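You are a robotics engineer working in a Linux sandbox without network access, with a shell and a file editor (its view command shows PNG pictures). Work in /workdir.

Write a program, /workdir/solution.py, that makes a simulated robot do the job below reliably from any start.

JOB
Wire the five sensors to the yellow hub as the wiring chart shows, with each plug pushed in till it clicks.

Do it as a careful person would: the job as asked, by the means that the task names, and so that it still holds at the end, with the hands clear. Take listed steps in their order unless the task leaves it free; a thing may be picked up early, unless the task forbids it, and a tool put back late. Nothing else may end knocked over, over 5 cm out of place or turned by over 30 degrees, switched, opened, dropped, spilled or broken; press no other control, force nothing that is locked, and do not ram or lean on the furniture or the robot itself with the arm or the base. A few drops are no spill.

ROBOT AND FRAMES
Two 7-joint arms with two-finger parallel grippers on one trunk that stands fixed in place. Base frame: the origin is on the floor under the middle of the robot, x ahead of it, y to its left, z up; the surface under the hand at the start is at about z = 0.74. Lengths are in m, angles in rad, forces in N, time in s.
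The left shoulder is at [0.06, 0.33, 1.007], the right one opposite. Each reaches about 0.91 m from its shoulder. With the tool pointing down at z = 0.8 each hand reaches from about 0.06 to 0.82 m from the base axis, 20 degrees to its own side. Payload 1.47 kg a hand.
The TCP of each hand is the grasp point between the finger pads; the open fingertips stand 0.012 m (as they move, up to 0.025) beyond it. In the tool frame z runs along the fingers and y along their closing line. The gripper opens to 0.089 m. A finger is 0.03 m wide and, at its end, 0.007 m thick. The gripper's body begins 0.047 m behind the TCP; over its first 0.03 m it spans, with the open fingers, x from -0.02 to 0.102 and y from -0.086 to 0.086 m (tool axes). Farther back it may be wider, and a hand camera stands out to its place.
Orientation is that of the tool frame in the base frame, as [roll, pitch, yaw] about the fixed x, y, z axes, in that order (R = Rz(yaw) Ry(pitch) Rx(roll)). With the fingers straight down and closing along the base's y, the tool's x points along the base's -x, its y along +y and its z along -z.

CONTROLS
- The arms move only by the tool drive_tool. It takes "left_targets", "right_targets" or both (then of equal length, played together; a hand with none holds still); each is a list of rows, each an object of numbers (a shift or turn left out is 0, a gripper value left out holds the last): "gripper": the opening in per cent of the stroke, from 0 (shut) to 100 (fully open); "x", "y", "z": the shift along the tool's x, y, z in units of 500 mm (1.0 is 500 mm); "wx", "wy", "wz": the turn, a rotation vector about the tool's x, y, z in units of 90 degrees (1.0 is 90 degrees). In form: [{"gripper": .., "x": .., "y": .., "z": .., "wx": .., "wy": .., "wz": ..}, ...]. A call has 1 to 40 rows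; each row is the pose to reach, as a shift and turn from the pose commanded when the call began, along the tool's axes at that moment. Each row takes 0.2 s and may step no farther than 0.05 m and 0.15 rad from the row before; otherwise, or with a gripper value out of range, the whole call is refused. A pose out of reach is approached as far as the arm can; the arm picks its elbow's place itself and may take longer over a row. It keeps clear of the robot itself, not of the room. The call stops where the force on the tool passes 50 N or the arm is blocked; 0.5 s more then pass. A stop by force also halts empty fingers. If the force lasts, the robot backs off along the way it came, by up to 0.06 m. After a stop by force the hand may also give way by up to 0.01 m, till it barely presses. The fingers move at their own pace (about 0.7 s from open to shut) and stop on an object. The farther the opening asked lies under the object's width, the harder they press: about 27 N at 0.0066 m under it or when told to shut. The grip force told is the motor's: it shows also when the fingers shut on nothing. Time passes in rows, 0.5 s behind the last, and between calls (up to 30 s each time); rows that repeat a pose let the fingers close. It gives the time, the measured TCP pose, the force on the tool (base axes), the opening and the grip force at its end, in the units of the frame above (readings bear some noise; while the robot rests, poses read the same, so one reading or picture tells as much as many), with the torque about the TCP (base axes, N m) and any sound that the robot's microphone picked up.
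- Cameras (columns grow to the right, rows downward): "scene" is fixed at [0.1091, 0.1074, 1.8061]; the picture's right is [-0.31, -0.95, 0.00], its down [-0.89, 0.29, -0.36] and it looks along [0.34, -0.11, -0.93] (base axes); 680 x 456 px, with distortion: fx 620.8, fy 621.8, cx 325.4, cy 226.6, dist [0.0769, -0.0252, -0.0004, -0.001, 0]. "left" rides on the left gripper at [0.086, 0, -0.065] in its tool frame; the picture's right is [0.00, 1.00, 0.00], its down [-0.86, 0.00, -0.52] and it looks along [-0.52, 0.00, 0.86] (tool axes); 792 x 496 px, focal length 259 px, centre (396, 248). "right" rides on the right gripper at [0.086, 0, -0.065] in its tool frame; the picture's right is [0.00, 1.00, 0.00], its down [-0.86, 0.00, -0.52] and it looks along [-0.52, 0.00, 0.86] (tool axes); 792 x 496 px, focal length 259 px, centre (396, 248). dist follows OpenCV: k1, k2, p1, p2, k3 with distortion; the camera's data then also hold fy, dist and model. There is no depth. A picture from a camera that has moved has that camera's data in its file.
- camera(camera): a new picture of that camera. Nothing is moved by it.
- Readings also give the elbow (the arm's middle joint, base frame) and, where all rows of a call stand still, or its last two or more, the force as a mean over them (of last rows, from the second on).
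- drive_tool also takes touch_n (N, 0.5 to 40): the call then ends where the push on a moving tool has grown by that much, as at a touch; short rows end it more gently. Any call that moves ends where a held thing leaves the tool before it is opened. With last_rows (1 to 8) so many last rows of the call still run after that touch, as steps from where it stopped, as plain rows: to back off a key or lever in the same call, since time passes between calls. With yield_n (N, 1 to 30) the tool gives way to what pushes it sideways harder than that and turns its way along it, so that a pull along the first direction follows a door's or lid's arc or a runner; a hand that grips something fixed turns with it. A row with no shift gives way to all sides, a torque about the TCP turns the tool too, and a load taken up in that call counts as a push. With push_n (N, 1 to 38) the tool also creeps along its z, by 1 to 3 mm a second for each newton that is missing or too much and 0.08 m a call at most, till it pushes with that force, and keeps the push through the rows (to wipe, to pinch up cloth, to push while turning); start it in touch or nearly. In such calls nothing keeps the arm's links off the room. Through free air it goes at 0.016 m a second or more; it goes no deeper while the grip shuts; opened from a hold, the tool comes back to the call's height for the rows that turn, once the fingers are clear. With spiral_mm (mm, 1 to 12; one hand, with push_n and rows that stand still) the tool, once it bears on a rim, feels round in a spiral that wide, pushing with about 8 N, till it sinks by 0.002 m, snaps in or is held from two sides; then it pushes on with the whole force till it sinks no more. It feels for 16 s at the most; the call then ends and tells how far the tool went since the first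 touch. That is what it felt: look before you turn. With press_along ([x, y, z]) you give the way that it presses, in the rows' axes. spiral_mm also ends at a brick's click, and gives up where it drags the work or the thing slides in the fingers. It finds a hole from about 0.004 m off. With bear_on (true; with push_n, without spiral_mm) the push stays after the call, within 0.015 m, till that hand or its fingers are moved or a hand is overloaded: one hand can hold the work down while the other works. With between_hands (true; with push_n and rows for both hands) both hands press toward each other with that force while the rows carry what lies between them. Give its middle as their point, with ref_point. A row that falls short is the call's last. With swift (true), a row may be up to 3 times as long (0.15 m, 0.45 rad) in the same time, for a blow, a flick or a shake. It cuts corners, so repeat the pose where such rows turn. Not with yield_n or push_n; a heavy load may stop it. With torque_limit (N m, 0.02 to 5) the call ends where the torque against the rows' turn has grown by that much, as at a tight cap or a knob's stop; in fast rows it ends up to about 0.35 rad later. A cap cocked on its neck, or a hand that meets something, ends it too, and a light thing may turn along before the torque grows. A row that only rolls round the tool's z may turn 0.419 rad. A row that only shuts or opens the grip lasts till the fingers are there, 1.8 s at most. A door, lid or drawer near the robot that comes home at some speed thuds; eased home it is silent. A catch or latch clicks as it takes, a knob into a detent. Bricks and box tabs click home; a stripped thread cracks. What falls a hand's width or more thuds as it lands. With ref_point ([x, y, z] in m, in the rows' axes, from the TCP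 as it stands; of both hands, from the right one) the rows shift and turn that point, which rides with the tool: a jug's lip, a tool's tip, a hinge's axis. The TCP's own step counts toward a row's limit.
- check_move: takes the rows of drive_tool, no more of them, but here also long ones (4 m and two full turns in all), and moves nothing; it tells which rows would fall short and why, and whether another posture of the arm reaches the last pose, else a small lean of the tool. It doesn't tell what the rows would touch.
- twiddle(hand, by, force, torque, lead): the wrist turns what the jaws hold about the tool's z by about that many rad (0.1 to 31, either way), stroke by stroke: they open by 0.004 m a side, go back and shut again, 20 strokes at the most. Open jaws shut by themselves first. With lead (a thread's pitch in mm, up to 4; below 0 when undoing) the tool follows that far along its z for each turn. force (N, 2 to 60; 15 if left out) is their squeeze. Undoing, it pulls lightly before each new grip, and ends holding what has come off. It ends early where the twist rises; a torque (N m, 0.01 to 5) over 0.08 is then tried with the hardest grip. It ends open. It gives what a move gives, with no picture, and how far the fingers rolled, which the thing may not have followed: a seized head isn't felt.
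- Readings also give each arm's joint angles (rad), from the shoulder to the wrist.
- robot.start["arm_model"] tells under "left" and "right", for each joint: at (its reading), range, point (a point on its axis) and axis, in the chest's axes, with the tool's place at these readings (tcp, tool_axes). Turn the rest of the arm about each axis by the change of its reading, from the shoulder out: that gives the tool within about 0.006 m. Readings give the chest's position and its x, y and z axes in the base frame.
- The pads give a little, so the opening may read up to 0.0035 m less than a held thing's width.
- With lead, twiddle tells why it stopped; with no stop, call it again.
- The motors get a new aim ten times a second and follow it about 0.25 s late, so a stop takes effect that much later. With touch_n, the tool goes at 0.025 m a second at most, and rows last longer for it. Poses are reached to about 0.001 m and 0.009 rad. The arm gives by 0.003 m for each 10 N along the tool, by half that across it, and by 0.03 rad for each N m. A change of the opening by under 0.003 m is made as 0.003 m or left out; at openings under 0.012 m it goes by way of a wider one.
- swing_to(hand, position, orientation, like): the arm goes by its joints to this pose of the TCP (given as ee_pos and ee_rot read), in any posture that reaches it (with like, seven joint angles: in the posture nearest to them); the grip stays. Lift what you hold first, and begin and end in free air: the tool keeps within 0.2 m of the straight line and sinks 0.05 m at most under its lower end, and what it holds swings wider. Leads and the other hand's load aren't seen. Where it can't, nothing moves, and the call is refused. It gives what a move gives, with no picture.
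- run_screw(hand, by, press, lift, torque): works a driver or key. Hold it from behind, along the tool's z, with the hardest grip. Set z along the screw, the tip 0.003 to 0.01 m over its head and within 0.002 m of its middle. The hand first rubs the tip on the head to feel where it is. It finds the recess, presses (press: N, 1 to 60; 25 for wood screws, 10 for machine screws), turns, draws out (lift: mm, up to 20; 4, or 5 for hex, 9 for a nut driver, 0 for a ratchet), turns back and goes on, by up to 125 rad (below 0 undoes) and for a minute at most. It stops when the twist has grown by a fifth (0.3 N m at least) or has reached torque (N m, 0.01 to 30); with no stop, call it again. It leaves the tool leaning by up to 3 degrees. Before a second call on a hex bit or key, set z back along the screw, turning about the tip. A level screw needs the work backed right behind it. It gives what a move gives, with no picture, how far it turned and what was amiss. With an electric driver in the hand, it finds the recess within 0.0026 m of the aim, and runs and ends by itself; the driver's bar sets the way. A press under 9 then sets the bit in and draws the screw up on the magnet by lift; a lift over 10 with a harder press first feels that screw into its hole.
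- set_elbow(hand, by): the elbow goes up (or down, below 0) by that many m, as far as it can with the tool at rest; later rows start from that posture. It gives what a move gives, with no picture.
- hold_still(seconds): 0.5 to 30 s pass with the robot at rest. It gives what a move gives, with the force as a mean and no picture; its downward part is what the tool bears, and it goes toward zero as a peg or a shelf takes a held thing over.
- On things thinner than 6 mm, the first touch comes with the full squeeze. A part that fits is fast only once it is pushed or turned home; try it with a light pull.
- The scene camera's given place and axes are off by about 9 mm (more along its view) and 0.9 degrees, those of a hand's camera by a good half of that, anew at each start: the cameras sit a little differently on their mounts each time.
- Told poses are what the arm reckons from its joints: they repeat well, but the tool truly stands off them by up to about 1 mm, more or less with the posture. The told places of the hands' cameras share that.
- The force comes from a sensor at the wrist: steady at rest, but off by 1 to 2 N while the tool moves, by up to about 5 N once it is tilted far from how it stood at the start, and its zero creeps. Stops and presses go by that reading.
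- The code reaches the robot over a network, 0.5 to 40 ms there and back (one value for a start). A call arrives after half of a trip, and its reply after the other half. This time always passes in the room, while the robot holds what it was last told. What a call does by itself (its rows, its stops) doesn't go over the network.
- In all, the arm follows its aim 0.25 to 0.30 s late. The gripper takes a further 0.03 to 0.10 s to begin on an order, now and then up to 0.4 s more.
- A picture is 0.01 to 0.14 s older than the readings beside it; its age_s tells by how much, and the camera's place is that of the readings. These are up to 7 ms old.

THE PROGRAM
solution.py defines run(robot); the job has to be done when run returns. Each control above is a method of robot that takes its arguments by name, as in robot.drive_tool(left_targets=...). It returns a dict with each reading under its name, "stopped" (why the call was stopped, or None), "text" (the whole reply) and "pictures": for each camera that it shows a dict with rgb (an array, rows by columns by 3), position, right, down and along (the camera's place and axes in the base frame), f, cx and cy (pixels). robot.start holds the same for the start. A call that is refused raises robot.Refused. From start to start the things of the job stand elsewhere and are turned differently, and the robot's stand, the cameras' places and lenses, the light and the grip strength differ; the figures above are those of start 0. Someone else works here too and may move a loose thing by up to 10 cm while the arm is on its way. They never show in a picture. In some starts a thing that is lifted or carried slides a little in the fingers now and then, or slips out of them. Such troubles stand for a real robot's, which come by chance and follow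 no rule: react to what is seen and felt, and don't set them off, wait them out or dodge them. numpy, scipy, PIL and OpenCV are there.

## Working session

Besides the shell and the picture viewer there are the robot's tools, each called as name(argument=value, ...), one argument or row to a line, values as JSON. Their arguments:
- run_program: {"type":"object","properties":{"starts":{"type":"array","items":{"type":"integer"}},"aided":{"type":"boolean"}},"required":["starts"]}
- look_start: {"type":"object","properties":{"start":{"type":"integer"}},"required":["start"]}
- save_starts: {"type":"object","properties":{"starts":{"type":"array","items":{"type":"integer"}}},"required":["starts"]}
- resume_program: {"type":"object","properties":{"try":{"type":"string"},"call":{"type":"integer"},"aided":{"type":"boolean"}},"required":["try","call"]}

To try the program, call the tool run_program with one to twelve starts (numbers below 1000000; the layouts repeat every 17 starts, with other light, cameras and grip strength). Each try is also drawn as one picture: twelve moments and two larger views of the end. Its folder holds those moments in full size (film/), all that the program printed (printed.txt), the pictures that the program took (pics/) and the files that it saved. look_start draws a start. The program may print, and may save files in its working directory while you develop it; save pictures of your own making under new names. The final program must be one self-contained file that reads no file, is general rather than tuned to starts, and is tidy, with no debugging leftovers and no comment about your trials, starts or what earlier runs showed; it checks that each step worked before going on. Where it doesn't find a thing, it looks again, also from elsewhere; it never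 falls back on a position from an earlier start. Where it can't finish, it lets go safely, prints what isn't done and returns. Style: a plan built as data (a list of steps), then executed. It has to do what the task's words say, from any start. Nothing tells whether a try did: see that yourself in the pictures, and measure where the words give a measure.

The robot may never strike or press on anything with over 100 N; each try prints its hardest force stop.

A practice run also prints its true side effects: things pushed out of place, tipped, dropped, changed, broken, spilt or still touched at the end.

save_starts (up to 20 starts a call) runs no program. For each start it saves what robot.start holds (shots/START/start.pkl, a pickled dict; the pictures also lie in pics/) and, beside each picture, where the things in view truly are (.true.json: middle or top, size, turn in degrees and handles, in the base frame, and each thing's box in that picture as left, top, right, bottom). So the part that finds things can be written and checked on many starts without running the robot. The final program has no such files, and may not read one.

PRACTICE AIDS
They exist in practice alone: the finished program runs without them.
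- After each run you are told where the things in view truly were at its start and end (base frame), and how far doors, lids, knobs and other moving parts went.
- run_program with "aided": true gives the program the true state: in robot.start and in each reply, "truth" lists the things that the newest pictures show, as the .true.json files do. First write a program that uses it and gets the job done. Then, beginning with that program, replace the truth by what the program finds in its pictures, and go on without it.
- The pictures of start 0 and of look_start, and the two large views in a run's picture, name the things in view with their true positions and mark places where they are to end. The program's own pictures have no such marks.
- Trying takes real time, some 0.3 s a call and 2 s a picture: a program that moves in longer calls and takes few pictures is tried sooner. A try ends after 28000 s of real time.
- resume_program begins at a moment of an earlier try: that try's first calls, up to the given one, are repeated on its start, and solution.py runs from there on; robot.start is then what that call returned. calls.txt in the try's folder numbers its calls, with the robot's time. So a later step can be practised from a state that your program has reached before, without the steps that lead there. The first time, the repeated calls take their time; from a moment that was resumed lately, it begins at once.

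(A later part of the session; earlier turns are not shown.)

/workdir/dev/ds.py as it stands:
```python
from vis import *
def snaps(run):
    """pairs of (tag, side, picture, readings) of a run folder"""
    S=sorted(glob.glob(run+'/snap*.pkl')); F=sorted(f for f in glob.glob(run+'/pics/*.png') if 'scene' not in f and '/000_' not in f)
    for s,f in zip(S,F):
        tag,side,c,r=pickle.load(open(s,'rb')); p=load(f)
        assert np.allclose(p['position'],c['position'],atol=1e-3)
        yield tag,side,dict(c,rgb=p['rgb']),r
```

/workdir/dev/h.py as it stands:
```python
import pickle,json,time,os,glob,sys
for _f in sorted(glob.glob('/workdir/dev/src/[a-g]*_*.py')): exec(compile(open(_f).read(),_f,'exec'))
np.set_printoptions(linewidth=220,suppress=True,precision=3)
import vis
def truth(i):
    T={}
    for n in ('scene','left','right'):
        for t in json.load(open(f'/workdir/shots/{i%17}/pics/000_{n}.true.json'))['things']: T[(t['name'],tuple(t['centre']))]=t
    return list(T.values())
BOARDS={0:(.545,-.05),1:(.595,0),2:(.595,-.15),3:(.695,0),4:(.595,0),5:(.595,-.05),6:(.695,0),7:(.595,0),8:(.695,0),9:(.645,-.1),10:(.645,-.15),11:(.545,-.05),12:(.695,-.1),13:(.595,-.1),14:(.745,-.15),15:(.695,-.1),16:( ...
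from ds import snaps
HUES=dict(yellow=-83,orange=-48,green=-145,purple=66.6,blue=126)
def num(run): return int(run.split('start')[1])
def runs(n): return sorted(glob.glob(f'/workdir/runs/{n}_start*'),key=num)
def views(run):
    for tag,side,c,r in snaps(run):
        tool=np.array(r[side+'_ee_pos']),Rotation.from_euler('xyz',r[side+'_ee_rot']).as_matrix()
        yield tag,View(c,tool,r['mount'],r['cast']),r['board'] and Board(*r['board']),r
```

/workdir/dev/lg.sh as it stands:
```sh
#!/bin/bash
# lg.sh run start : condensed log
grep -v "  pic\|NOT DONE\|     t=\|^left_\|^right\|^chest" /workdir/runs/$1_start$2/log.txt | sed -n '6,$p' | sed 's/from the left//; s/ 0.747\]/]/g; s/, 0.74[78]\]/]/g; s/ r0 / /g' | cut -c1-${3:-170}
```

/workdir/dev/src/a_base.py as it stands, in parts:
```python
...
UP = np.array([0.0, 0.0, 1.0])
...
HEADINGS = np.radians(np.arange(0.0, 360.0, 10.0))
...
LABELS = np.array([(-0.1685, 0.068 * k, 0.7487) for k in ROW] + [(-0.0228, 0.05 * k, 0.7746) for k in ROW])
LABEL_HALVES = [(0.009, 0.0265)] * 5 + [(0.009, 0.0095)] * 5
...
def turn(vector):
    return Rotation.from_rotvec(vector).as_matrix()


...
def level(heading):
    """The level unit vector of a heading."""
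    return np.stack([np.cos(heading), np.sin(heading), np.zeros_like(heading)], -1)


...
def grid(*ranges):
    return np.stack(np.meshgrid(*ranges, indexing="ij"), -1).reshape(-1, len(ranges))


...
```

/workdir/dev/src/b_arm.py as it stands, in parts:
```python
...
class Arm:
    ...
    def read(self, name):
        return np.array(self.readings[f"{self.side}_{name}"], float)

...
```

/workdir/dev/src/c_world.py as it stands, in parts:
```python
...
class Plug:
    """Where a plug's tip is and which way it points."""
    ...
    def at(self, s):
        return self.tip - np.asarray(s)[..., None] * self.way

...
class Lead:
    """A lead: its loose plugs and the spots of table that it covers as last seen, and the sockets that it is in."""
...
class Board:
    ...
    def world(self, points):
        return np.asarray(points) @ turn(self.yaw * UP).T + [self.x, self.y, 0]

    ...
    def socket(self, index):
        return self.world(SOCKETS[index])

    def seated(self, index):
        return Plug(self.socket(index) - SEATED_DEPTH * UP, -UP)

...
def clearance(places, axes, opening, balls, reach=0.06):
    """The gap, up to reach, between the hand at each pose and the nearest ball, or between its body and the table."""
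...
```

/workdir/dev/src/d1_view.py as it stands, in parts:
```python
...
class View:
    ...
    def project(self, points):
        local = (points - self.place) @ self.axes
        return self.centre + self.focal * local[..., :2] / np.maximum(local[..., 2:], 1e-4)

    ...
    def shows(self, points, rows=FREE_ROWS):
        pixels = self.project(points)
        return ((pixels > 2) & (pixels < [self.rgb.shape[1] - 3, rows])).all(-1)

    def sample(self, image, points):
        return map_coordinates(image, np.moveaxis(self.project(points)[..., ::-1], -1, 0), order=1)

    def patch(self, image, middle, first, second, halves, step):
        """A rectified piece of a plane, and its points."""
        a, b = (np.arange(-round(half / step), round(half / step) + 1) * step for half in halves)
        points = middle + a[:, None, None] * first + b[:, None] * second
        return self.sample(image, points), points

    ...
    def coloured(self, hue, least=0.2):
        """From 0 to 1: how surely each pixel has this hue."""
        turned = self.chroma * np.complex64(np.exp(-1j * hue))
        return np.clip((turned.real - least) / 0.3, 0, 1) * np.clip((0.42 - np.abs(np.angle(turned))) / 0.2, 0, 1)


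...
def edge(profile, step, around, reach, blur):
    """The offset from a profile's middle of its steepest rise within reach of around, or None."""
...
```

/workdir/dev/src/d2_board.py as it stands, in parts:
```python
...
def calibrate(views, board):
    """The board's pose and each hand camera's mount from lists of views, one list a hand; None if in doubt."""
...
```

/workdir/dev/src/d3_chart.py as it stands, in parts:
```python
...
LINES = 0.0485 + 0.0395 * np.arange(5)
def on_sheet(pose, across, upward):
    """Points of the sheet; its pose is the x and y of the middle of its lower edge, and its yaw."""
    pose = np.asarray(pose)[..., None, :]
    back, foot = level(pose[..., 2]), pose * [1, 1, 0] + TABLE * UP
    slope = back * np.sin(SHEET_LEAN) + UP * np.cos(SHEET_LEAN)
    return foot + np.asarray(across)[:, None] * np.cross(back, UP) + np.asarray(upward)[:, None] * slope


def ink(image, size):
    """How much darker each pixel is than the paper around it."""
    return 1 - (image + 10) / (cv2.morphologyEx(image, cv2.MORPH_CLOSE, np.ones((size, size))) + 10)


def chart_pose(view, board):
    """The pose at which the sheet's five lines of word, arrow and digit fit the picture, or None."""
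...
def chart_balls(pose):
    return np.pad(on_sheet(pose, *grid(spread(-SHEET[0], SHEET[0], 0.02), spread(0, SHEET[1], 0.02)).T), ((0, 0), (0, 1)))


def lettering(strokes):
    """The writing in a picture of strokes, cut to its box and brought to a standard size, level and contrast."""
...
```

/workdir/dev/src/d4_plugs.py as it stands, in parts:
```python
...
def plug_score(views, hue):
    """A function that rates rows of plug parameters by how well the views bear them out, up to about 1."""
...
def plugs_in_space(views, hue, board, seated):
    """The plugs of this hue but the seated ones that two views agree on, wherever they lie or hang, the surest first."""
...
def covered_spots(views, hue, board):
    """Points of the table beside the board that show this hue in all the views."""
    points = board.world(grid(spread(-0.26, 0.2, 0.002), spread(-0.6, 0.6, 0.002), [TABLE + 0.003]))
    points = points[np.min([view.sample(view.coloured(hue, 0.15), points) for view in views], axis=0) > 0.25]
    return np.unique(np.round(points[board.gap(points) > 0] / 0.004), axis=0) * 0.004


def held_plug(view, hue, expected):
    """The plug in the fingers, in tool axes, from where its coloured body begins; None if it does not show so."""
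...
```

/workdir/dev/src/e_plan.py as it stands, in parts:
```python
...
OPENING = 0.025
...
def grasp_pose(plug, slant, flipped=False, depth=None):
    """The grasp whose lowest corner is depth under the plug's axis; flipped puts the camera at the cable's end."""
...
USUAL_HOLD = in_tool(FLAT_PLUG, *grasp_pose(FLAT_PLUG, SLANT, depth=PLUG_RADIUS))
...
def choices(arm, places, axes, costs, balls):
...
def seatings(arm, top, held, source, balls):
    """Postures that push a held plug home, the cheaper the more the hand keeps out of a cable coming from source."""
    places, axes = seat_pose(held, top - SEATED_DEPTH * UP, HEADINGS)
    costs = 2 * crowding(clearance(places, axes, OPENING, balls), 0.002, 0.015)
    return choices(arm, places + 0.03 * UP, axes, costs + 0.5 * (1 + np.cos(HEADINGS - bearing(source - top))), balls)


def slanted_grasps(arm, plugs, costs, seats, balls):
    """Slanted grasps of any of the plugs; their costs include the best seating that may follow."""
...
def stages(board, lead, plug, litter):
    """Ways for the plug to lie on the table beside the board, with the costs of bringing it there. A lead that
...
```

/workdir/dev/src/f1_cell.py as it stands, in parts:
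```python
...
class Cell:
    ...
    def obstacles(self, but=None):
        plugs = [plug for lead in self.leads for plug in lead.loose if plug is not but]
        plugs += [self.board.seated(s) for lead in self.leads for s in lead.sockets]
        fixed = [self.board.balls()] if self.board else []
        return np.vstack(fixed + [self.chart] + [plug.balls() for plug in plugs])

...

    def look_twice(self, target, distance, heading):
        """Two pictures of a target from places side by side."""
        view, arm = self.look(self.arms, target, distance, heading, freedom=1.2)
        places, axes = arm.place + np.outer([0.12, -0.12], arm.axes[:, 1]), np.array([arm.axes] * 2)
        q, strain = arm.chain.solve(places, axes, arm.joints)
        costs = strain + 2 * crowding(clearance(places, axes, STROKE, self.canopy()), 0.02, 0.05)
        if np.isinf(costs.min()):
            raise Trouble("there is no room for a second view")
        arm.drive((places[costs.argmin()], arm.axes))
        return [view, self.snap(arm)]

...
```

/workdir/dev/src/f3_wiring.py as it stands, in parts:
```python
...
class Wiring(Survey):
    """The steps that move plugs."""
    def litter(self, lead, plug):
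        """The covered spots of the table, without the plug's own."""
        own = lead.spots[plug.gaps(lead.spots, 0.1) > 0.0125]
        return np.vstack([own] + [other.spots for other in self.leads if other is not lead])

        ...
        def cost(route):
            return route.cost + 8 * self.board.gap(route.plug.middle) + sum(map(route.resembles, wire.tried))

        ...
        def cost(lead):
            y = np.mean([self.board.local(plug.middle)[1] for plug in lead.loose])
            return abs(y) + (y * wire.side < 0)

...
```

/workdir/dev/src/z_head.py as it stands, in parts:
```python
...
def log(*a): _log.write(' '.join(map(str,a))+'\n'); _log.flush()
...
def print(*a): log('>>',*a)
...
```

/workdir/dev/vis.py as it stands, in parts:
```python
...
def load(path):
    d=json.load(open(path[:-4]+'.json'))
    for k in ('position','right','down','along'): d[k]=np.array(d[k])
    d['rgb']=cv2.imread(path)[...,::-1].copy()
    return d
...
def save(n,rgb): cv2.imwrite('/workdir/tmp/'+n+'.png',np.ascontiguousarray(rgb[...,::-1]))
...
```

```bash
cd /workdir/dev; cat > t_c14.py <<'E'
from h import *
V=list(views('/workdir/runs/019_start14'))
board=V[-1][2]; print(board)
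bv=[v for _,v,_,_ in V[1:7]]
res=calibrate([bv[:3],bv[3:]],board); print(res)
ims=[]
for tag,v,b,r in [V[0]]+V[7:]:
    pose=chart_pose(v,b); print(pose, pose-[board.x,board.y,0])
    foot, right, slope = on_sheet(pose, [0, 1, 0], [0, 0, 1])
    P=[v.patch(v.red, on_sheet(pose, [x], [line])[0], foot - slope, right - foot,(0.021, half), 0.0005)[0] for x, half in ((-0.13, 0.074), (0.13, 0.028)) for line in LINES]
    written=[lettering(ink(p,31)) for p in P]
    ims.append(np.hstack([np.vstack(P[:5][::-1]),np.vstack(P[5:][::-1])]))
    ahead, left, _ = turn(board.yaw * UP).T
    likeness = np.full((10, 10), -1.0)
    for seen in bv:
        for k, (middle, halves) in enumerate(zip(board.world(LABELS), LABEL_HALVES)):
            image, points = seen.patch(seen.red, middle, -ahead, -left, np.subtract(halves, 0.0008), 0.00025)
            if seen.shows(points).all():
                likeness[k] = np.maximum(likeness[k], written @ lettering(image - np.percentile(image, 10)))
    print(np.hstack([likeness[:5,:5],likeness[5:,5:]]).round(2))
vis.save('a',np.repeat(np.hstack(ims)[...,None],3,2).astype(np.uint8))
E
python3 t_c14.py
```

```text
Board(x=np.float64(0.7436238480087353), y=np.float64(-0.14962291459167823), yaw=np.float64(-0.0007176683425157977))
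(Board(x=np.float64(0.7436239325052351), y=np.float64(-0.1496227859042599), yaw=np.float64(-0.0007117622514093415)), array([[-0.001,  0.001, -0.   ,  0.006,  0.002, -0.008],
       [ 0.001,  0.011, -0.005,  0.001, -0.002, -0.001]]))
[ 0.906 -0.239 -0.332] [ 0.162 -0.09  -0.332]
[[-0.07 -0.25  0.11 -0.04  0.95  0.02  0.22  0.01  0.95  0.13]
 [ 0.3   0.13  0.24  0.92  0.15  0.04  0.91  0.    0.4   0.57]
 [-0.19  0.26  0.94  0.11  0.17  0.27  0.52  0.38  0.22  0.93]
 [-0.01  0.94  0.32  0.15 -0.15  0.97  0.    0.    0.05  0.04]
 [ 0.97  0.03 -0.09  0.26  0.01  0.    0.    0.    0.    0.  ]]
[ 0.919 -0.251 -0.336] [ 0.176 -0.102 -0.336]
[[-0.1  -0.22  0.1  -0.02  0.94  0.    0.25  0.    0.96  0.09]
 [ 0.32  0.12  0.27  0.91  0.12  0.04  0.92  0.    0.41  0.56]
 [-0.19  0.23  0.93  0.14  0.16  0.28  0.52  0.37  0.2   0.91]
 [-0.    0.93  0.32  0.15 -0.14  0.94  0.    0.    0.02  0.  ]
 [ 0.96  0.03 -0.07  0.24  0.02  0.    0.    0.    0.    0.  ]]
[ 0.919 -0.247 -0.33 ] [ 0.175 -0.097 -0.33 ]
[[-0.08 -0.24  0.12 -0.03  0.96  0.    0.21  0.    0.94  0.1 ]
 [ 0.31  0.13  0.22  0.95  0.12  0.05  0.89  0.    0.4   0.5 ]
 [-0.19  0.26  0.97  0.12  0.16  0.29  0.49  0.38  0.18  0.89]
 [-0.    0.96  0.34  0.14 -0.14  0.94  0.    0.    0.01  0.04]
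 [ 0.97  0.03 -0.13  0.25 -0.    0.    0.    0.    0.    0.  ]]
[ 0.919 -0.248 -0.335] [ 0.176 -0.099 -0.335]
[[-0.07 -0.23  0.1  -0.02  0.96  0.    0.28  0.    0.96  0.14]
 [ 0.31  0.14  0.23  0.93  0.15  0.05  0.93  0.    0.41  0.59]
 [-0.18  0.25  0.96  0.09  0.16  0.28  0.53  0.36  0.22  0.9 ]
 [-0.01  0.96  0.34  0.13 -0.15  0.95  0.    0.    0.02  0.  ]
 [ 0.97  0.04 -0.1   0.27 -0.01  0.    0.    0.    0.    0.  ]]
```

View /workdir/tmp/a.png

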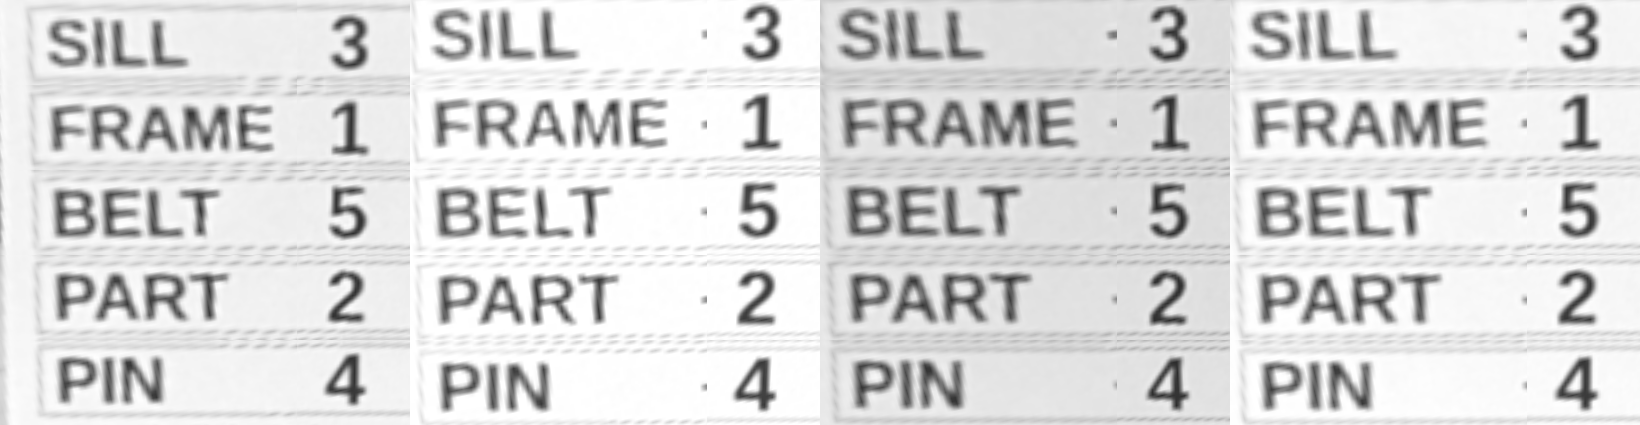

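```bash
cd /workdir/dev; cat > t_c14.py <<'E'
from h import *
V=list(views('/workdir/runs/019_start14'))
board=V[-1][2]; print(board)
bv=[v for _,v,_,_ in V[1:7]]
res=calibrate([bv[:3],bv[3:]],board); print(res)
ims=[]
ahead, left, _ = turn(board.yaw * UP).T
for seen in bv:
    row=[]
    for k, (middle, halves) in enumerate(zip(board.world(LABELS), LABEL_HALVES)):
        if k<5: continue
        image, points = seen.patch(seen.red, middle, -ahead, -left, np.subtract(halves, 0.0008), 0.00025)
        print(int(seen.shows(points).all()),end=' ')
        row.append(image)
    print()
    ims.append(np.hstack(row))
a=np.repeat(np.vstack(ims)[...,None],3,2).astype(np.uint8)
vis.save('a',vis.grid([a,bv[3].rgb.astype(np.uint8)],2))
E
python3 t_c14.py
```

```text
Board(x=np.float64(0.7436238480087353), y=np.float64(-0.14962291459167823), yaw=np.float64(-0.0007176683425157977))
(Board(x=np.float64(0.7436239325052351), y=np.float64(-0.1496227859042599), yaw=np.float64(-0.0007117622514093415)), array([[-0.001,  0.001, -0.   ,  0.006,  0.002, -0.008],
       [ 0.001,  0.011, -0.005,  0.001, -0.002, -0.001]]))
1 1 1 1 1 
1 1 1 1 0 
1 1 1 1 1 
1 1 1 1 1 
1 1 1 1 1 
1 1 1 1 0 
```

View /workdir/tmp/a.png

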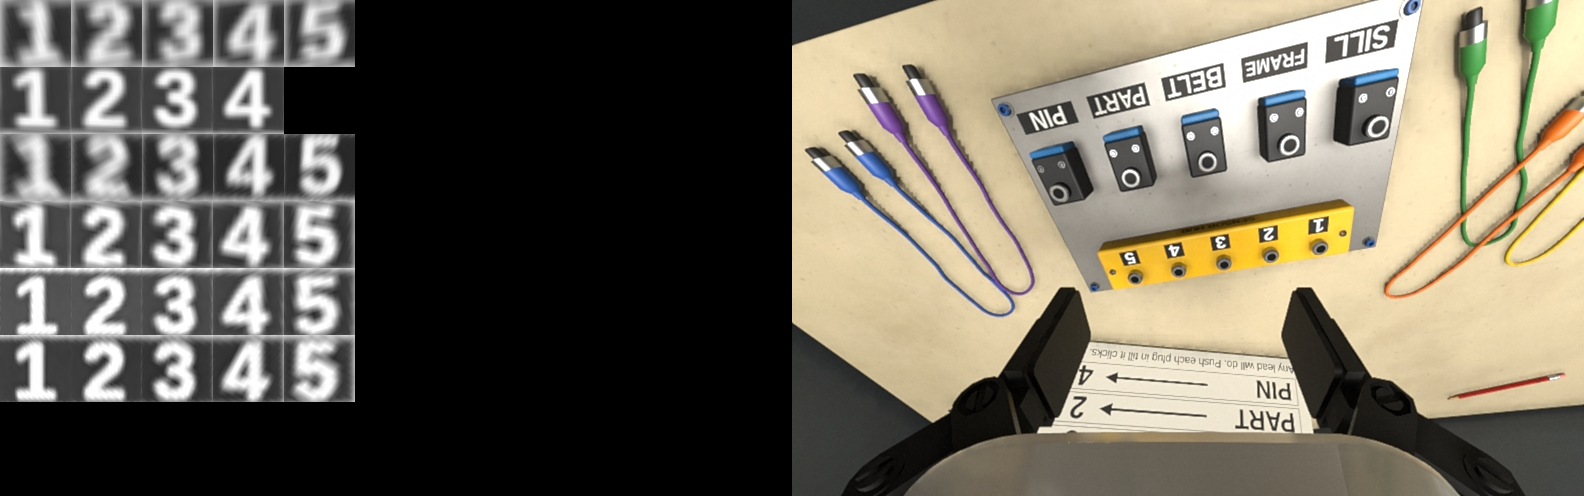

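```bash
cd /workdir/dev; cat > t_r3.py <<'E'
from h import *
class R: pass
V=list(views('/workdir/runs/019_start3'))
rb=R(); rb.start=pickle.load(open(f'../shots/3/start.pkl','rb')); c=Wiring(rb)
c.board=V[-1][2]; c.chart=chart_balls(chart_pose(V[0][1],c.board))
vs=[V[-2][1],V[-1][1]]
for n,hh in HUES.items():
    l=Lead(np.radians(hh),[]); 
    if n=='green': l.sockets=[6]; G=l
    l.loose=plugs_in_space(vs,l.hue,c.board,[c.board.seated(s) for s in l.sockets])[:2-len(l.sockets)]
    l.spots=covered_spots(vs,l.hue,c.board); c.leads.append(l)
    print(n,[(p.middle,p.match) for p in l.loose])
plug=G.loose[0]; balls=c.obstacles(but=plug); litter=c.litter(G,plug)
laid,lc=stages(c.board,G,plug,litter); print(np.isfinite(lc).sum(),lc[:5])
for arm in c.arms:
    seats=seatings(arm,c.board.socket(3),USUAL_HOLD,plug.at(0.12),balls); print(arm.side,len(seats),np.degrees(HEADINGS[seats.index]),seats.cost.round(1))
    takes=slanted_grasps(arm,laid,lc,seats,balls); print('takes',len(takes),np.sort(takes.cost)[:5])
    slants, flips = grid(np.radians([0, 20, 40, 55]), [0, 1]).T
    places, axes = grasp_pose(plug, slants, flips)
    print(clearance(places,axes,OPENING,balls))
    p=choices(arm,places,axes,np.zeros(8),balls); print('picks',p.index,p.cost)
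vis.save('a',vis.grid([v.rgb.astype(np.uint8) for v in vs],2))
E
python3 t_r3.py; cd /workdir; dev/lg.sh 019 9 190 | grep -n "" | tail -42
```

```text
yellow [(array([0.556, 0.441, 0.747]), np.float64(0.8250834190961924)), (array([0.543, 0.485, 0.747]), np.float64(0.8135242050919407))]
orange [(array([0.491, 0.308, 0.747]), np.float64(0.8490114426686457)), (array([0.489, 0.35 , 0.747]), np.float64(0.8455427012742667))]
green [(array([0.508, 0.281, 0.747]), np.float64(0.813731082813272))]
purple []
blue []
600 [0.355 0.364 0.436 0.484 0.504]
left 24 [ 40.  50.  60.  70.  80.  90. 100. 110. 120. 130. 140. 140. 150. 150. 160. 170. 180. 190. 200. 210. 220. 230. 240. 250.] [1.4 1.1 1.2 1.3 1.4 1.4 1.4 1.3 1.2 1.2 1.8 1.2 1.1 1.7 1.  0.9 0.8 0.8 0.7 0.6 0.5 0.4 0.3 1.6]
takes 206 [1.961 2.102 2.13  2.215 2.342]
[-0.006 -0.006 -0.004 -0.004 -0.002 -0.002 -0.002 -0.026]
picks [0 1 2 3 4 5 6 7] [0.363 0.04  0.428 0.016 0.422 0.044 0.576 0.139]
right 33 [ 60.  70.  80.  90. 100. 110. 120. 130. 140. 150. 160. 170. 180. 190. 190. 200. 200. 210. 210. 220. 230. 240. 250. 260. 270. 280. 290. 300. 310. 320. 330. 340. 350.] [3.3 1.4 1.3 1.2 1.3 1.2 1.1 1.1 1.2 1.1 1.  1.  0.8 0.7 2.2 0.6 1.2 1.4 0.6 0.6 0.6 0.4 0.4 0.4 0.4 0.4 0.3 0.3 0.3 0.4 0.5 0.7 2. ]
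takes 117 [3.175 3.179 3.194 3.25  3.289]
[-0.006 -0.006 -0.004 -0.004 -0.002 -0.002 -0.002 -0.026]
picks [] []
62:  found orange [[0.392 0.184] h171 m0.86]<or [0.392, 0.184] h171 t90> 142
63:  route to 7: cost 2.9 left slant 60 flip False [[0.392 0.184] h171 m0.86] None
64:  closed w=0.0148 gf=23.7  z 0.7495 ('or', 90) [ 0.5  0.4 -1.5]
65:  hover socket 7 heading 160 slide 0.8 hole [-0.666  0.077  0.   ]
66:  insert calls 20 tilt 1 aim [-0.5  0.2] t=665
67:>> done: plug it into port 3
68:>> done: choose a lead from port 1 to sensor 2 
69:  found yellow [[0.438 0.304] h182 m0.91]<ye [0.438, 0.304,] h183 t90> [[0.436 0.349] h182 m0.90]<ye [0.436, 0.349,] h183 t90> 355
70:  route to 5: cost 2.3 left slant 60 flip False [[0.438 0.304] h182 m0.91] None
71:  closed w=0.0148 gf=23.7  z 0.7475 ('ye', 90) [-0.3  0.  -0.5]
72:  hover socket 5 heading 140 slide 0.0 hole [-0.41   0.178  0.   ]
73:  insert calls 15 tilt 0 aim [-0.8  0.6] t=712
74:>> done: plug it into port 1
75:  found yellow [[0.579 0.13  0.742] h145 r-11 m0.84]<ye [0.578, 0.135] h142 t90> 381
76:  route to 1: cost 3.7 left slant 0 flip False [[0.579 0.13  0.742] h145 r-11 m0.84] stage [[0.494 0.244] h140 m1.00] left
77:  closed w=0.0148 gf=2.1  z 0.7377 ('ye', 90) [5.2 0.1 4.8]
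78:  closed w=0.0148 gf=24.7  z 0.7474 ('ye', 103) [ 0.9 -0.3  5.6]
79:  hover socket 1 heading 250 slide -1.4 hole [0. 0. 0.]
80:  insert calls 32 tilt 14 aim [ 5.3 -1.1] t=784
81:>> plug it into sensor 2 : the plug did not click
82:  found yellow [[0.556 0.175] h93 m0.86]<ye [0.557, 0.174,] h94 t90> 197
83:  route to 1: cost 4.8 left slant 0 flip False [[0.556 0.175] h93 m0.86] stage [[0.591 0.245] h100 m1.00] left
84:  closed w=0.0148 gf=2.2  z 0.7475 ('ye', 90) [-0.5  0.2 -0.5]
85:  closed w=0.0148 gf=23.4  z 0.7476 ('ye', 90) [-1.2 -0.   0.4]
86:  hover socket 1 heading 250 slide 1.7 hole [-1.205  0.094  0.   ]
87:  insert calls 15 tilt 0 aim [0.8 0.6] t=846
88:>> done: plug it into sensor 2 
89:>> done: choose a lead from sensor 5  to port 4
90:  found blue [[ 0.637 -0.319 ] h291 m0.87]<bl [0.636, -0.319] h308 t87> [[ 0.653 -0.304 ] h310 m0.81]<bl [0.651, -0.305] h318 t86> 67
91:>> plug it into sensor 5 : no hand can get at the plug
92:  found blue [[ 0.637 -0.319 ] h291 m0.88]<bl [0.636, -0.319] h308 t87> [[ 0.653 -0.305 ] h310 m0.83]<bl [0.651, -0.305] h318 t86> 69
93:>> plug it into sensor 5 : no hand can get at the plug
94:  found blue [[ 0.652 -0.305  0.749] h310 r-2 m0.76]<bl [0.651, -0.305] h318 t86> 72
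95:  route to 4: cost 3.6 right slant 20 flip False [[ 0.652 -0.305  0.749] h310 r-2 m0.76] stage [[ 0.673 -0.413 ] h300 m1.00] right
96:>> plug it into sensor 5 : the fingers did not close on the plug
97:  found blue [[ 0.638 -0.32  ] h294 m0.86]<bl [0.637, -0.32] h313 t87> [[ 0.654 -0.304 ] h311 m0.80]<bl [0.652, -0.305] h319 t86> 76
98:>> plug it into sensor 5 : no hand can get at the plug
99:  found blue [[ 0.638 -0.32  ] h294 m0.87]<bl [0.637, -0.32] h313 t87> [[ 0.654 -0.304 ] h311 m0.81]<bl [0.652, -0.305] h319 t86> 74
100:>> plug it into sensor 5 : no hand can get at the plug
101:  found blue [[ 0.638 -0.32  ] h294 m0.85]<bl [0.637, -0.32] h313 t87> [[ 0.654 -0.304 ] h311 m0.80]<bl [0.652, -0.305] h319 t86> 76
102:>> plug it into sensor 5 : no hand can get at the plug
103:END 908.6 [('purple', [np.int64(9), 2]), ('blue', []), ('orange', [0, np.int64(7)]), ('yellow', [np.int64(5), 1]), ('green', [np.int64(6), 3])]
```

View /workdir/tmp/a.png

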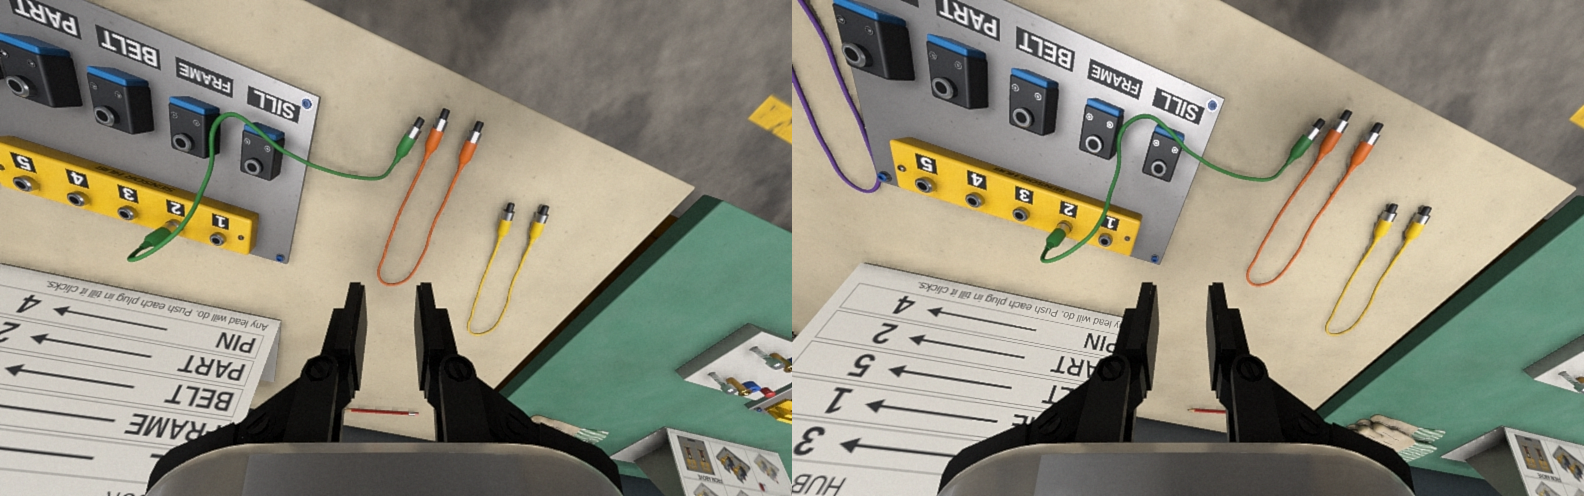

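```bash
cd /workdir; for f in runs/01[79]_start*/log.txt; do echo $f; grep -A2 "closed w" $f | grep -v "pic" | awk '/closed/{c=$0} /hover/{print c, "|", $5,$6,$7}' | cut -c9-100 > tmp/a.txt; grep "insert calls" $f | cut -c10-50 > tmp/b.txt; paste tmp/a.txt tmp/b.txt; done | cut -c1-140; grep -h "!!" runs/01[79]_start*/log.txt | cut -c1-150 | sort | uniq -c
```

```text
runs/017_start0/log.txt
 w=0.0147 gf=22.1 held [ 6.162 -0.    47.184] plug z 0.7476 <gr [0.397, 0.204, 0.748] h177 t	
 w=0.0147 gf=22.8 held [ 6.927  0.    48.083] plug z 0.7472 <pu [0.434, -0.329, 0.748] h167 	
 w=0.0147 gf=21.3 held [ 6.668 -0.    47.518] plug z 0.7473 <or [0.363, 0.31, 0.748] h187 t9	
 w=0.0147 gf=22.1 held [ 6.673 -0.    47.827] plug z 0.7475 <ye [0.485, 0.384, 0.748] h187 t	
 w=0.0147 gf=23.8 held [ 6.324  0.    47.462] plug z 0.7471 <ye [0.582, -0.249, 0.747] h37 t	
runs/017_start13/log.txt
 w=0.0148 gf=23.3 held [ 6.305 -0.    47.427] plug z 0.7465 <gr [0.513, 0.168, 0.748] h197 t	
runs/017_start3/log.txt
runs/017_start9/log.txt
runs/019_start13/log.txt
 w=0.0148 gf=23.6  z 0.7466 ('gr', 90) [0.3 0.7 0.4] | 240 slide 0.4	calls 25 tilt 1 aim [-1.6  0.7] t=91
 w=0.0148 gf=24.2  z 0.7476 ('gr', 90) [-2.2 -0.3 -0.6] | 300 slide 3.1	calls 27 tilt 2 aim [-0.9  0.5] t=170
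 w=0.0148 gf=24.5  z 0.7474 ('pu', 90) [-1.3  0.4 -0.4] | 50 slide 2.4	calls 26 tilt 1 aim [-0.5 -0.2] t=232
 w=0.0148 gf=24.6  z 0.7473 ('pu', 95) [0.5 0.5 1.7] | 60 slide 0.2	calls 27 tilt 5 aim [-1.7 -0.6] t=305
 w=0.0148 gf=24.6  z 0.7466 ('or', 90) [1.1 0.5 0.4] | 300 slide -1.0	calls 15 tilt 1 aim [ 0.  -0.1] t=360
 w=0.0148 gf=24.3  z 0.7469 ('or', 90) [-0.   0.2  0.1] | 230 slide -0.1	calls 26 tilt 0 aim [0.8 1.4] t=434
 w=0.0148 gf=24.3  z 0.7488 ('ye', 90) [-0.3 -0.  -1.8] | 140 slide 1.0	calls 15 tilt 1 aim [-0.4 -0.3] t=480
 w=0.0148 gf=27.9  z 0.7469 ('ye', 90) [-0.7  0.1  0.1] | 290 slide 1.0	calls 13 tilt 1 aim [-0.2 -0. ] t=523
 w=0.0148 gf=23.7  z 0.7470 ('bl', 90) [-0.1  0.1 -0. ] | 200 slide 0.4	calls 12 tilt 1 aim [-1.7 -0.2] t=562
 w=0.0148 gf=24.4  z 0.7472 ('bl', 96) [-2.6  0.2  1.8] | 350 slide 3.6	calls 35 tilt 6 aim [-1.5  0.3] t=641
runs/019_start14/log.txt
runs/019_start2/log.txt
 w=0.0147 gf=23.5  z 0.7494 ('gr', 90) [-0.3 -0.1 -1.4] | 230 slide 1.5	calls 18 tilt 1 aim [-0.3  0.4] t=80
 w=0.0147 gf=24.6  z 0.7476 ('gr', 90) [-0.7  0.  -0.6] | 210 slide 0.3	calls 26 tilt 1 aim [-2.   0.6] t=146
 w=0.0147 gf=27.5  z 0.7475 ('pu', 90) [-1.5 -0.5 -0.5] | 70 slide 1.5	calls 24 tilt 0 aim [-1.6 -0.6] t=205
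 w=0.0147 gf=24.1  z 0.7482 ('pu', 90) [-0.2  0.2  0.8] | 60 slide 0.3	calls 23 tilt 1 aim [-1.8 -0.5] t=272
 w=0.0147 gf=27.8  z 0.7495 ('or', 90) [-0.5 -0.2 -1.5] | 250 slide 0.6	calls 14 tilt 1 aim [ 0.2 -0.3] t=313
 w=0.0147 gf=27.9  z 0.7488 ('or', 90) [ 0.8 -1.  -0.8] | 330 slide -0.2	calls 15 tilt 2 aim [ 0.2 -0.3] t=369
 w=0.0147 gf=22.5  z 0.7476 ('ye', 90) [-0.6  0.5  0.4] | 190 slide -0.0	calls 26 tilt 1 aim [0.3 0.2] t=428
 w=0.0147 gf=24.3  z 0.7485 ('ye', 90) [-1.2 -0.3 -1.5] | 200 slide 1.4	calls 14 tilt 0 aim [-0.5 -0.1] t=516
 w=0.0147 gf=23.9  z 0.7481 ('bl', 90) [ 0.4 -0.6 -0.1] | 190 slide -0.5	calls 13 tilt 1 aim [ 0.1 -0.1] t=564
 w=0.0147 gf=24.1  z 0.7492 ('bl', 90) [ 0.3 -0.1 -1.2] | 350 slide 1.4	calls 16 tilt 1 aim [ 1.3 -0. ] t=605
runs/019_start3/log.txt
 w=0.0156 gf=25.5  z 0.7495 ('gr', 90) [ 5.  -2.5 -2.5] | 240 slide -3.6	calls 39 tilt 8 aim [-0.5  0.1] t=128
 w=0.0148 gf=20.8  z 0.7477 ('gr', 90) [ 0.3  0.3 -0.7] | 240 slide 0.0	calls 19 tilt 3 aim [-0.9  0.5] t=197
runs/019_start9/log.txt
 w=0.0148 gf=24.1  z 0.7473 ('gr', 90) [ 0.   0.  -0.3] | 230 slide 1.0	calls 26 tilt 1 aim [-1.1  1. ] t=96
 w=0.0148 gf=27.6  z 0.7473 ('gr', 105) [-7.3  0.1  6.7] | 220 slide 8.0	calls 35 tilt 16 aim [5.8 1.6] t=201
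 w=0.0148 gf=24.1  z 0.7475 ('gr', 90) [ 0.8 -0.5 -0.5] | 220 slide -0.2	calls 18 tilt 1 aim [-0.4  1.2] t=259
 w=0.0148 gf=27.5  z 0.7479 ('pu', 101) [-3.2  0.4  3.1] | 70 slide 2.1	calls 39 tilt 11 aim [0. 1.] t=351
 w=0.0148 gf=24.7  z 0.7490 ('pu', 90) [0.5 0.7 0. ] | 70 slide 0.9	calls 15 tilt 1 aim [ 0.9 -0.4] t=415
 w=0.0148 gf=27.6  z 0.7474 ('pu', 101) [-3.   0.8  3.6] | 60 slide 3.7	calls 39 tilt 12 aim [0.2 0.4] t=512
 w=0.0148 gf=23.7  z 0.7491 ('pu', 89) [-0.1  0.7 -1.1] | 60 slide 2.3	calls 16 tilt 1 aim [ 0.5 -0.8] t=573
 w=0.0148 gf=24.2  z 0.7495 ('or', 90) [ 0.2 -0.4 -1.5] | 290 slide 1.0	calls 15 tilt 1 aim [ 1.7 -0.3] t=617
 w=0.0148 gf=23.7  z 0.7495 ('or', 90) [ 0.5  0.4 -1.5] | 160 slide 0.8	calls 20 tilt 1 aim [-0.5  0.2] t=665
 w=0.0148 gf=23.7  z 0.7475 ('ye', 90) [-0.3  0.  -0.5] | 140 slide 0.0	calls 15 tilt 0 aim [-0.8  0.6] t=712
 w=0.0148 gf=24.7  z 0.7474 ('ye', 103) [ 0.9 -0.3  5.6] | 250 slide -1.4	calls 32 tilt 14 aim [ 5.3 -1.1] t=784
 w=0.0148 gf=23.4  z 0.7476 ('ye', 90) [-1.2 -0.   0.4] | 250 slide 1.7	calls 15 tilt 0 aim [0.8 0.6] t=846
      5      !! drive_tool None stopped in row 1 (right hand): the held thing left the tool; the commanded pose is now the measured one
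      1      !! drive_tool None stopped in row 5 (left hand): the held thing left the tool; the commanded pose is now the measured one
```

```bash
cd /workdir; dev/lg.sh 019 9 190 | head -50 | grep -v "closed\|hover\|insert"
```

```text
>> done: choose a lead from port 2 to sensor 4 
  found green [[0.552 0.158] h193 m0.90]<gr [0.551, 0.158,] h14 t90> [[0.578 0.12 ] h221 m0.89]<gr [0.578, 0.12] h41 t93> 187
  route to 6: cost 2.8 left slant 0 flip False [[0.552 0.158] h193 m0.90] stage [[0.548 0.158] h220 m1.00] left
>> done: plug it into port 2
  found green [[0.555 0.108] h160 m0.91]<gr [0.555, 0.107] h341 t90> 66
  route to 3: cost 6.5 left slant 0 flip True [[0.555 0.108] h160 m0.91] stage [[0.495 0.127] h240 m1.00] left
  found green [[0.502 0.103] h171 m0.88]<gr [0.502, 0.103] h351 t90> 75
  route to 3: cost 3.9 left slant 0 flip False [[0.502 0.103] h171 m0.88] stage [[0.493 0.129] h200 m1.00] left
>> plug it into sensor 4 : the plug did not click
  found green [[0.501 0.135] h166 m0.90]<gr [0.501, 0.135,] h347 t90> 98
  route to 3: cost 3.9 left slant 0 flip False [[0.501 0.135] h166 m0.90] stage [[0.508 0.148] h220 m1.00] left
>> done: plug it into sensor 4 
>> done: choose a lead from port 5 to sensor 3 
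  found purple [[ 0.55  -0.338 ] h157 m0.91]<pu [0.55, -0.339,] h158 t90> [[ 0.543 -0.383 ] h158 m0.88]<pu [0.543, -0.384,] h159 t90> 236
  route to 9: cost 3.5 right slant 0 flip False [[ 0.55  -0.338 ] h157 m0.91] stage [[ 0.574 -0.335 ] h120 m1.00] right
>> plug it into port 5: the plug did not find the hole
  found purple [[ 0.505 -0.381 ] h189 m0.91]<pu [0.506, -0.382] h189 t90> [[ 0.547 -0.355 ] h147 m0.84]<pu [0.547, -0.357] h149 t88> 225
  route to 9: cost 2.9 right slant 0 flip False [[ 0.505 -0.381 ] h189 m0.91] stage [[ 0.506 -0.401 ] h200 m1.00] right
>> done: plug it into port 5
  found purple [[ 0.543 -0.343 ] h234 m0.90]<pu [0.544, -0.343] h234 t90> 43
  route to 2: cost 2.9 right slant 20 flip False [[ 0.543 -0.343 ] h234 m0.90] stage [[ 0.493 -0.412 ] h220 m1.00] right
>> plug it into sensor 3 : the plug did not find the hole
  found purple [[ 0.498 -0.405  0.751] h229 r-15 m0.91]<pu [0.498, -0.405, 0.751] h5 t73> 54
  route to 2: cost 2.7 right slant 20 flip False [[ 0.498 -0.405  0.751] h229 r-15 m0.91] stage [[ 0.493 -0.442 ] h220 m1.00] right
```

```bash
cd /workdir/dev; cat > t_hov.py <<'E'
from h import *
ims=[]
for run in ['/workdir/runs/019_start9']:
    for tag,v,b,r in views(run):
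        if tag.startswith('hover'):
            place,axes=v.tool
            p=v.project(place+axes@USUAL_HOLD.at(0.018)).astype(int)
            c=v.rgb[p[1]-55:p[1]+55,p[0]-35:p[0]+35].astype(np.uint8)
            ims.append(cv2.resize(c,None,fx=3.5,fy=3.5,interpolation=cv2.INTER_CUBIC))
vis.save('a',vis.grid(ims,6))
E
python3 t_hov.py
```

```text
(no output)
```

View /workdir/tmp/a.png

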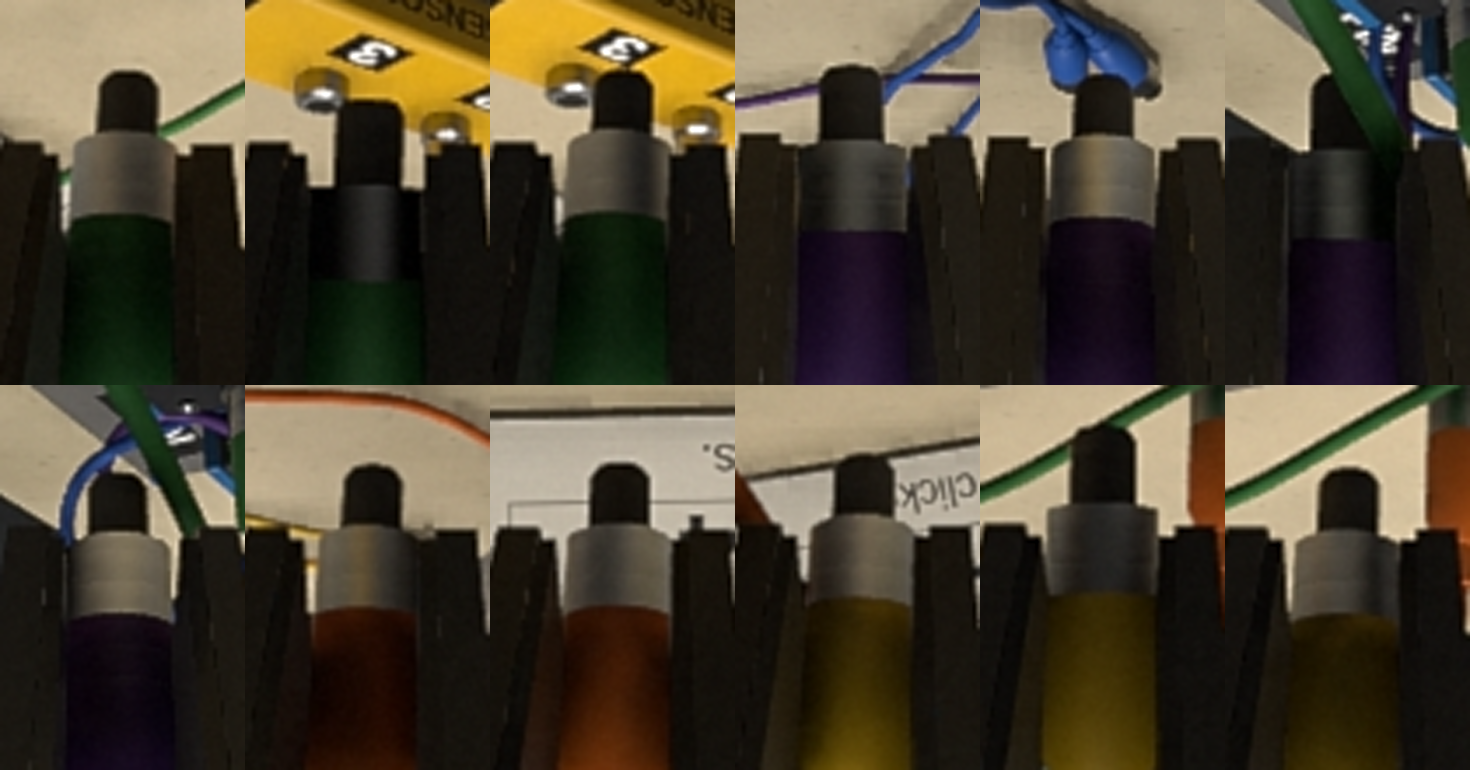

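```bash
cd /workdir/dev; cat > t_hov.py <<'E'
from h import *
import re
def tipedge(view,plug,across):
    step=0.0002
    face=np.cross(plug.way,across); face*=np.sign(face@view.tool[1][:,0])
    image,_=view.patch(view.red,plug.tip-0.0045*face,plug.way,across,(0.012,0.002),step)
    return edge(np.median(image,axis=1),step,0.002,0.008,0.0005)
for run in runs('019'):
    L=open(run+'/log.txt').read(); 
    tl=re.findall(r"insert calls \d+ tilt (\d+)",L); k=0
    for tag,v,b,r in views(run):
        if tag.startswith('hover'):
            place,axes=v.tool
            best=None
            for n,hh in HUES.items():
                s=v.sample(v.coloured(np.radians(hh)),place+axes@(USUAL_HOLD.at(0.037)))  if False else v.sample(v.coloured(np.radians(hh)),(place+axes@USUAL_HOLD.at(0.037))[None])[0]
                if best is None or s>best[0]: best=s,hh
            held=held_plug(v,np.radians(best[1]),USUAL_HOLD)
            if held is None: print('none'); k+=1; continue
            e=tipedge(v,Plug(place+axes@held.tip,axes@held.way),axes[:,1])
            print(tl[k] if k<len(tl) else '?', e and round(e*1e3,1),end=' | '); k+=1
    print()
E
python3 t_hov.py
cat > t_ins.py <<'E'
from h import *
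def contrast(view, top):
    step, ahead, left = 0.0002, level(0.0), level(np.pi / 2)
    image, points = view.patch(view.light, top, ahead, left, (0.0102, 0.0102), step)
    u, v = np.mgrid[-31:32, -31:32] * step
    radius, sector = np.hypot(u, v), np.floor(np.arctan2(v, u) / np.pi * 2) % 4
    contrasts = []
    for k in range(4):
        hole, ring = ((sector == k) & (np.abs(radius - middle) < 0.0007) for middle in (0.0039, 0.0055))
        contrasts.append(cv2.matchTemplate(image, (ring / ring.sum() - hole / hole.sum()).astype(np.float32), cv2.TM_CCORR))
    return np.min(contrasts, 0).max()
out={0:[],1:[]}; sc={0:[],1:[]}
for run in runs('019'):
    for tag,v,b,r in views(run):
        if 'look_twice' in tag and b:
            T=[t for t in r['truth'] if t['name'].endswith('plug')]
            for s in range(10):
                top=b.socket(s)
                if not v.shows(np.array([top,top+0.04*UP])).all() or np.linalg.norm(top-v.place)>0.37: continue
                t=[t for t in T if np.linalg.norm(t['centre']-top-0.012*UP)<0.006]
                out[int(bool(t))].append(contrast(v,top))
                p=b.seated(s); par=np.array([np.r_[p.at(0.033),0,-np.pi/2]])+grid(*[[-.002,0,.002]]*3,[0],[0])
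                hue=np.radians(HUES[t[0]['name'].split()[0].split('_')[0]]) if t else np.radians([-83,-48,-145,66,126][np.random.randint(5)])
                sc[int(bool(t))].append(plug_score([v],hue)(par).max())
for k in (0,1): print(k,len(out[k]),np.percentile(out[k],[0,1,5,25,50,75,95,99,100]),np.percentile(sc[k],[0,1,5,25,50,75,95,99,100]))
E
python3 t_ins.py
```

```text
1 3.2 | 1 3.6 | 0 3.0 | 1 3.2 | 1 2.5 | 2 1.6 | 1 3.0 | 0 4.6 | 1 2.7 | 1 2.7 | 
8 -5.3 | 3 4.1 | 
1 3.5 | 16 6.1 | 1 None | 11 5.7 | 1 3.5 | 12 0.9 | 1 2.9 | 1 2.3 | 1 2.6 | 0 2.8 | 14 8.7 | 0 2.7 | 
1 3.7 | 2 3.2 | 1 3.2 | 5 5.0 | 1 3.1 | 0 3.3 | 1 2.8 | 1 3.0 | 1 7.3 | 6 5.9 | 

0 185 [0.022 0.08  0.231 0.537 0.662 0.73  0.802 0.846 0.894] [-0.085 -0.006  0.056  0.064  0.09   0.107  0.202  0.327  0.475]
1 109 [-0.006  0.     0.011  0.033  0.048  0.062  0.101  0.163  0.174] [0.12  0.178 0.319 0.51  0.659 0.724 0.797 0.831 0.834]
```

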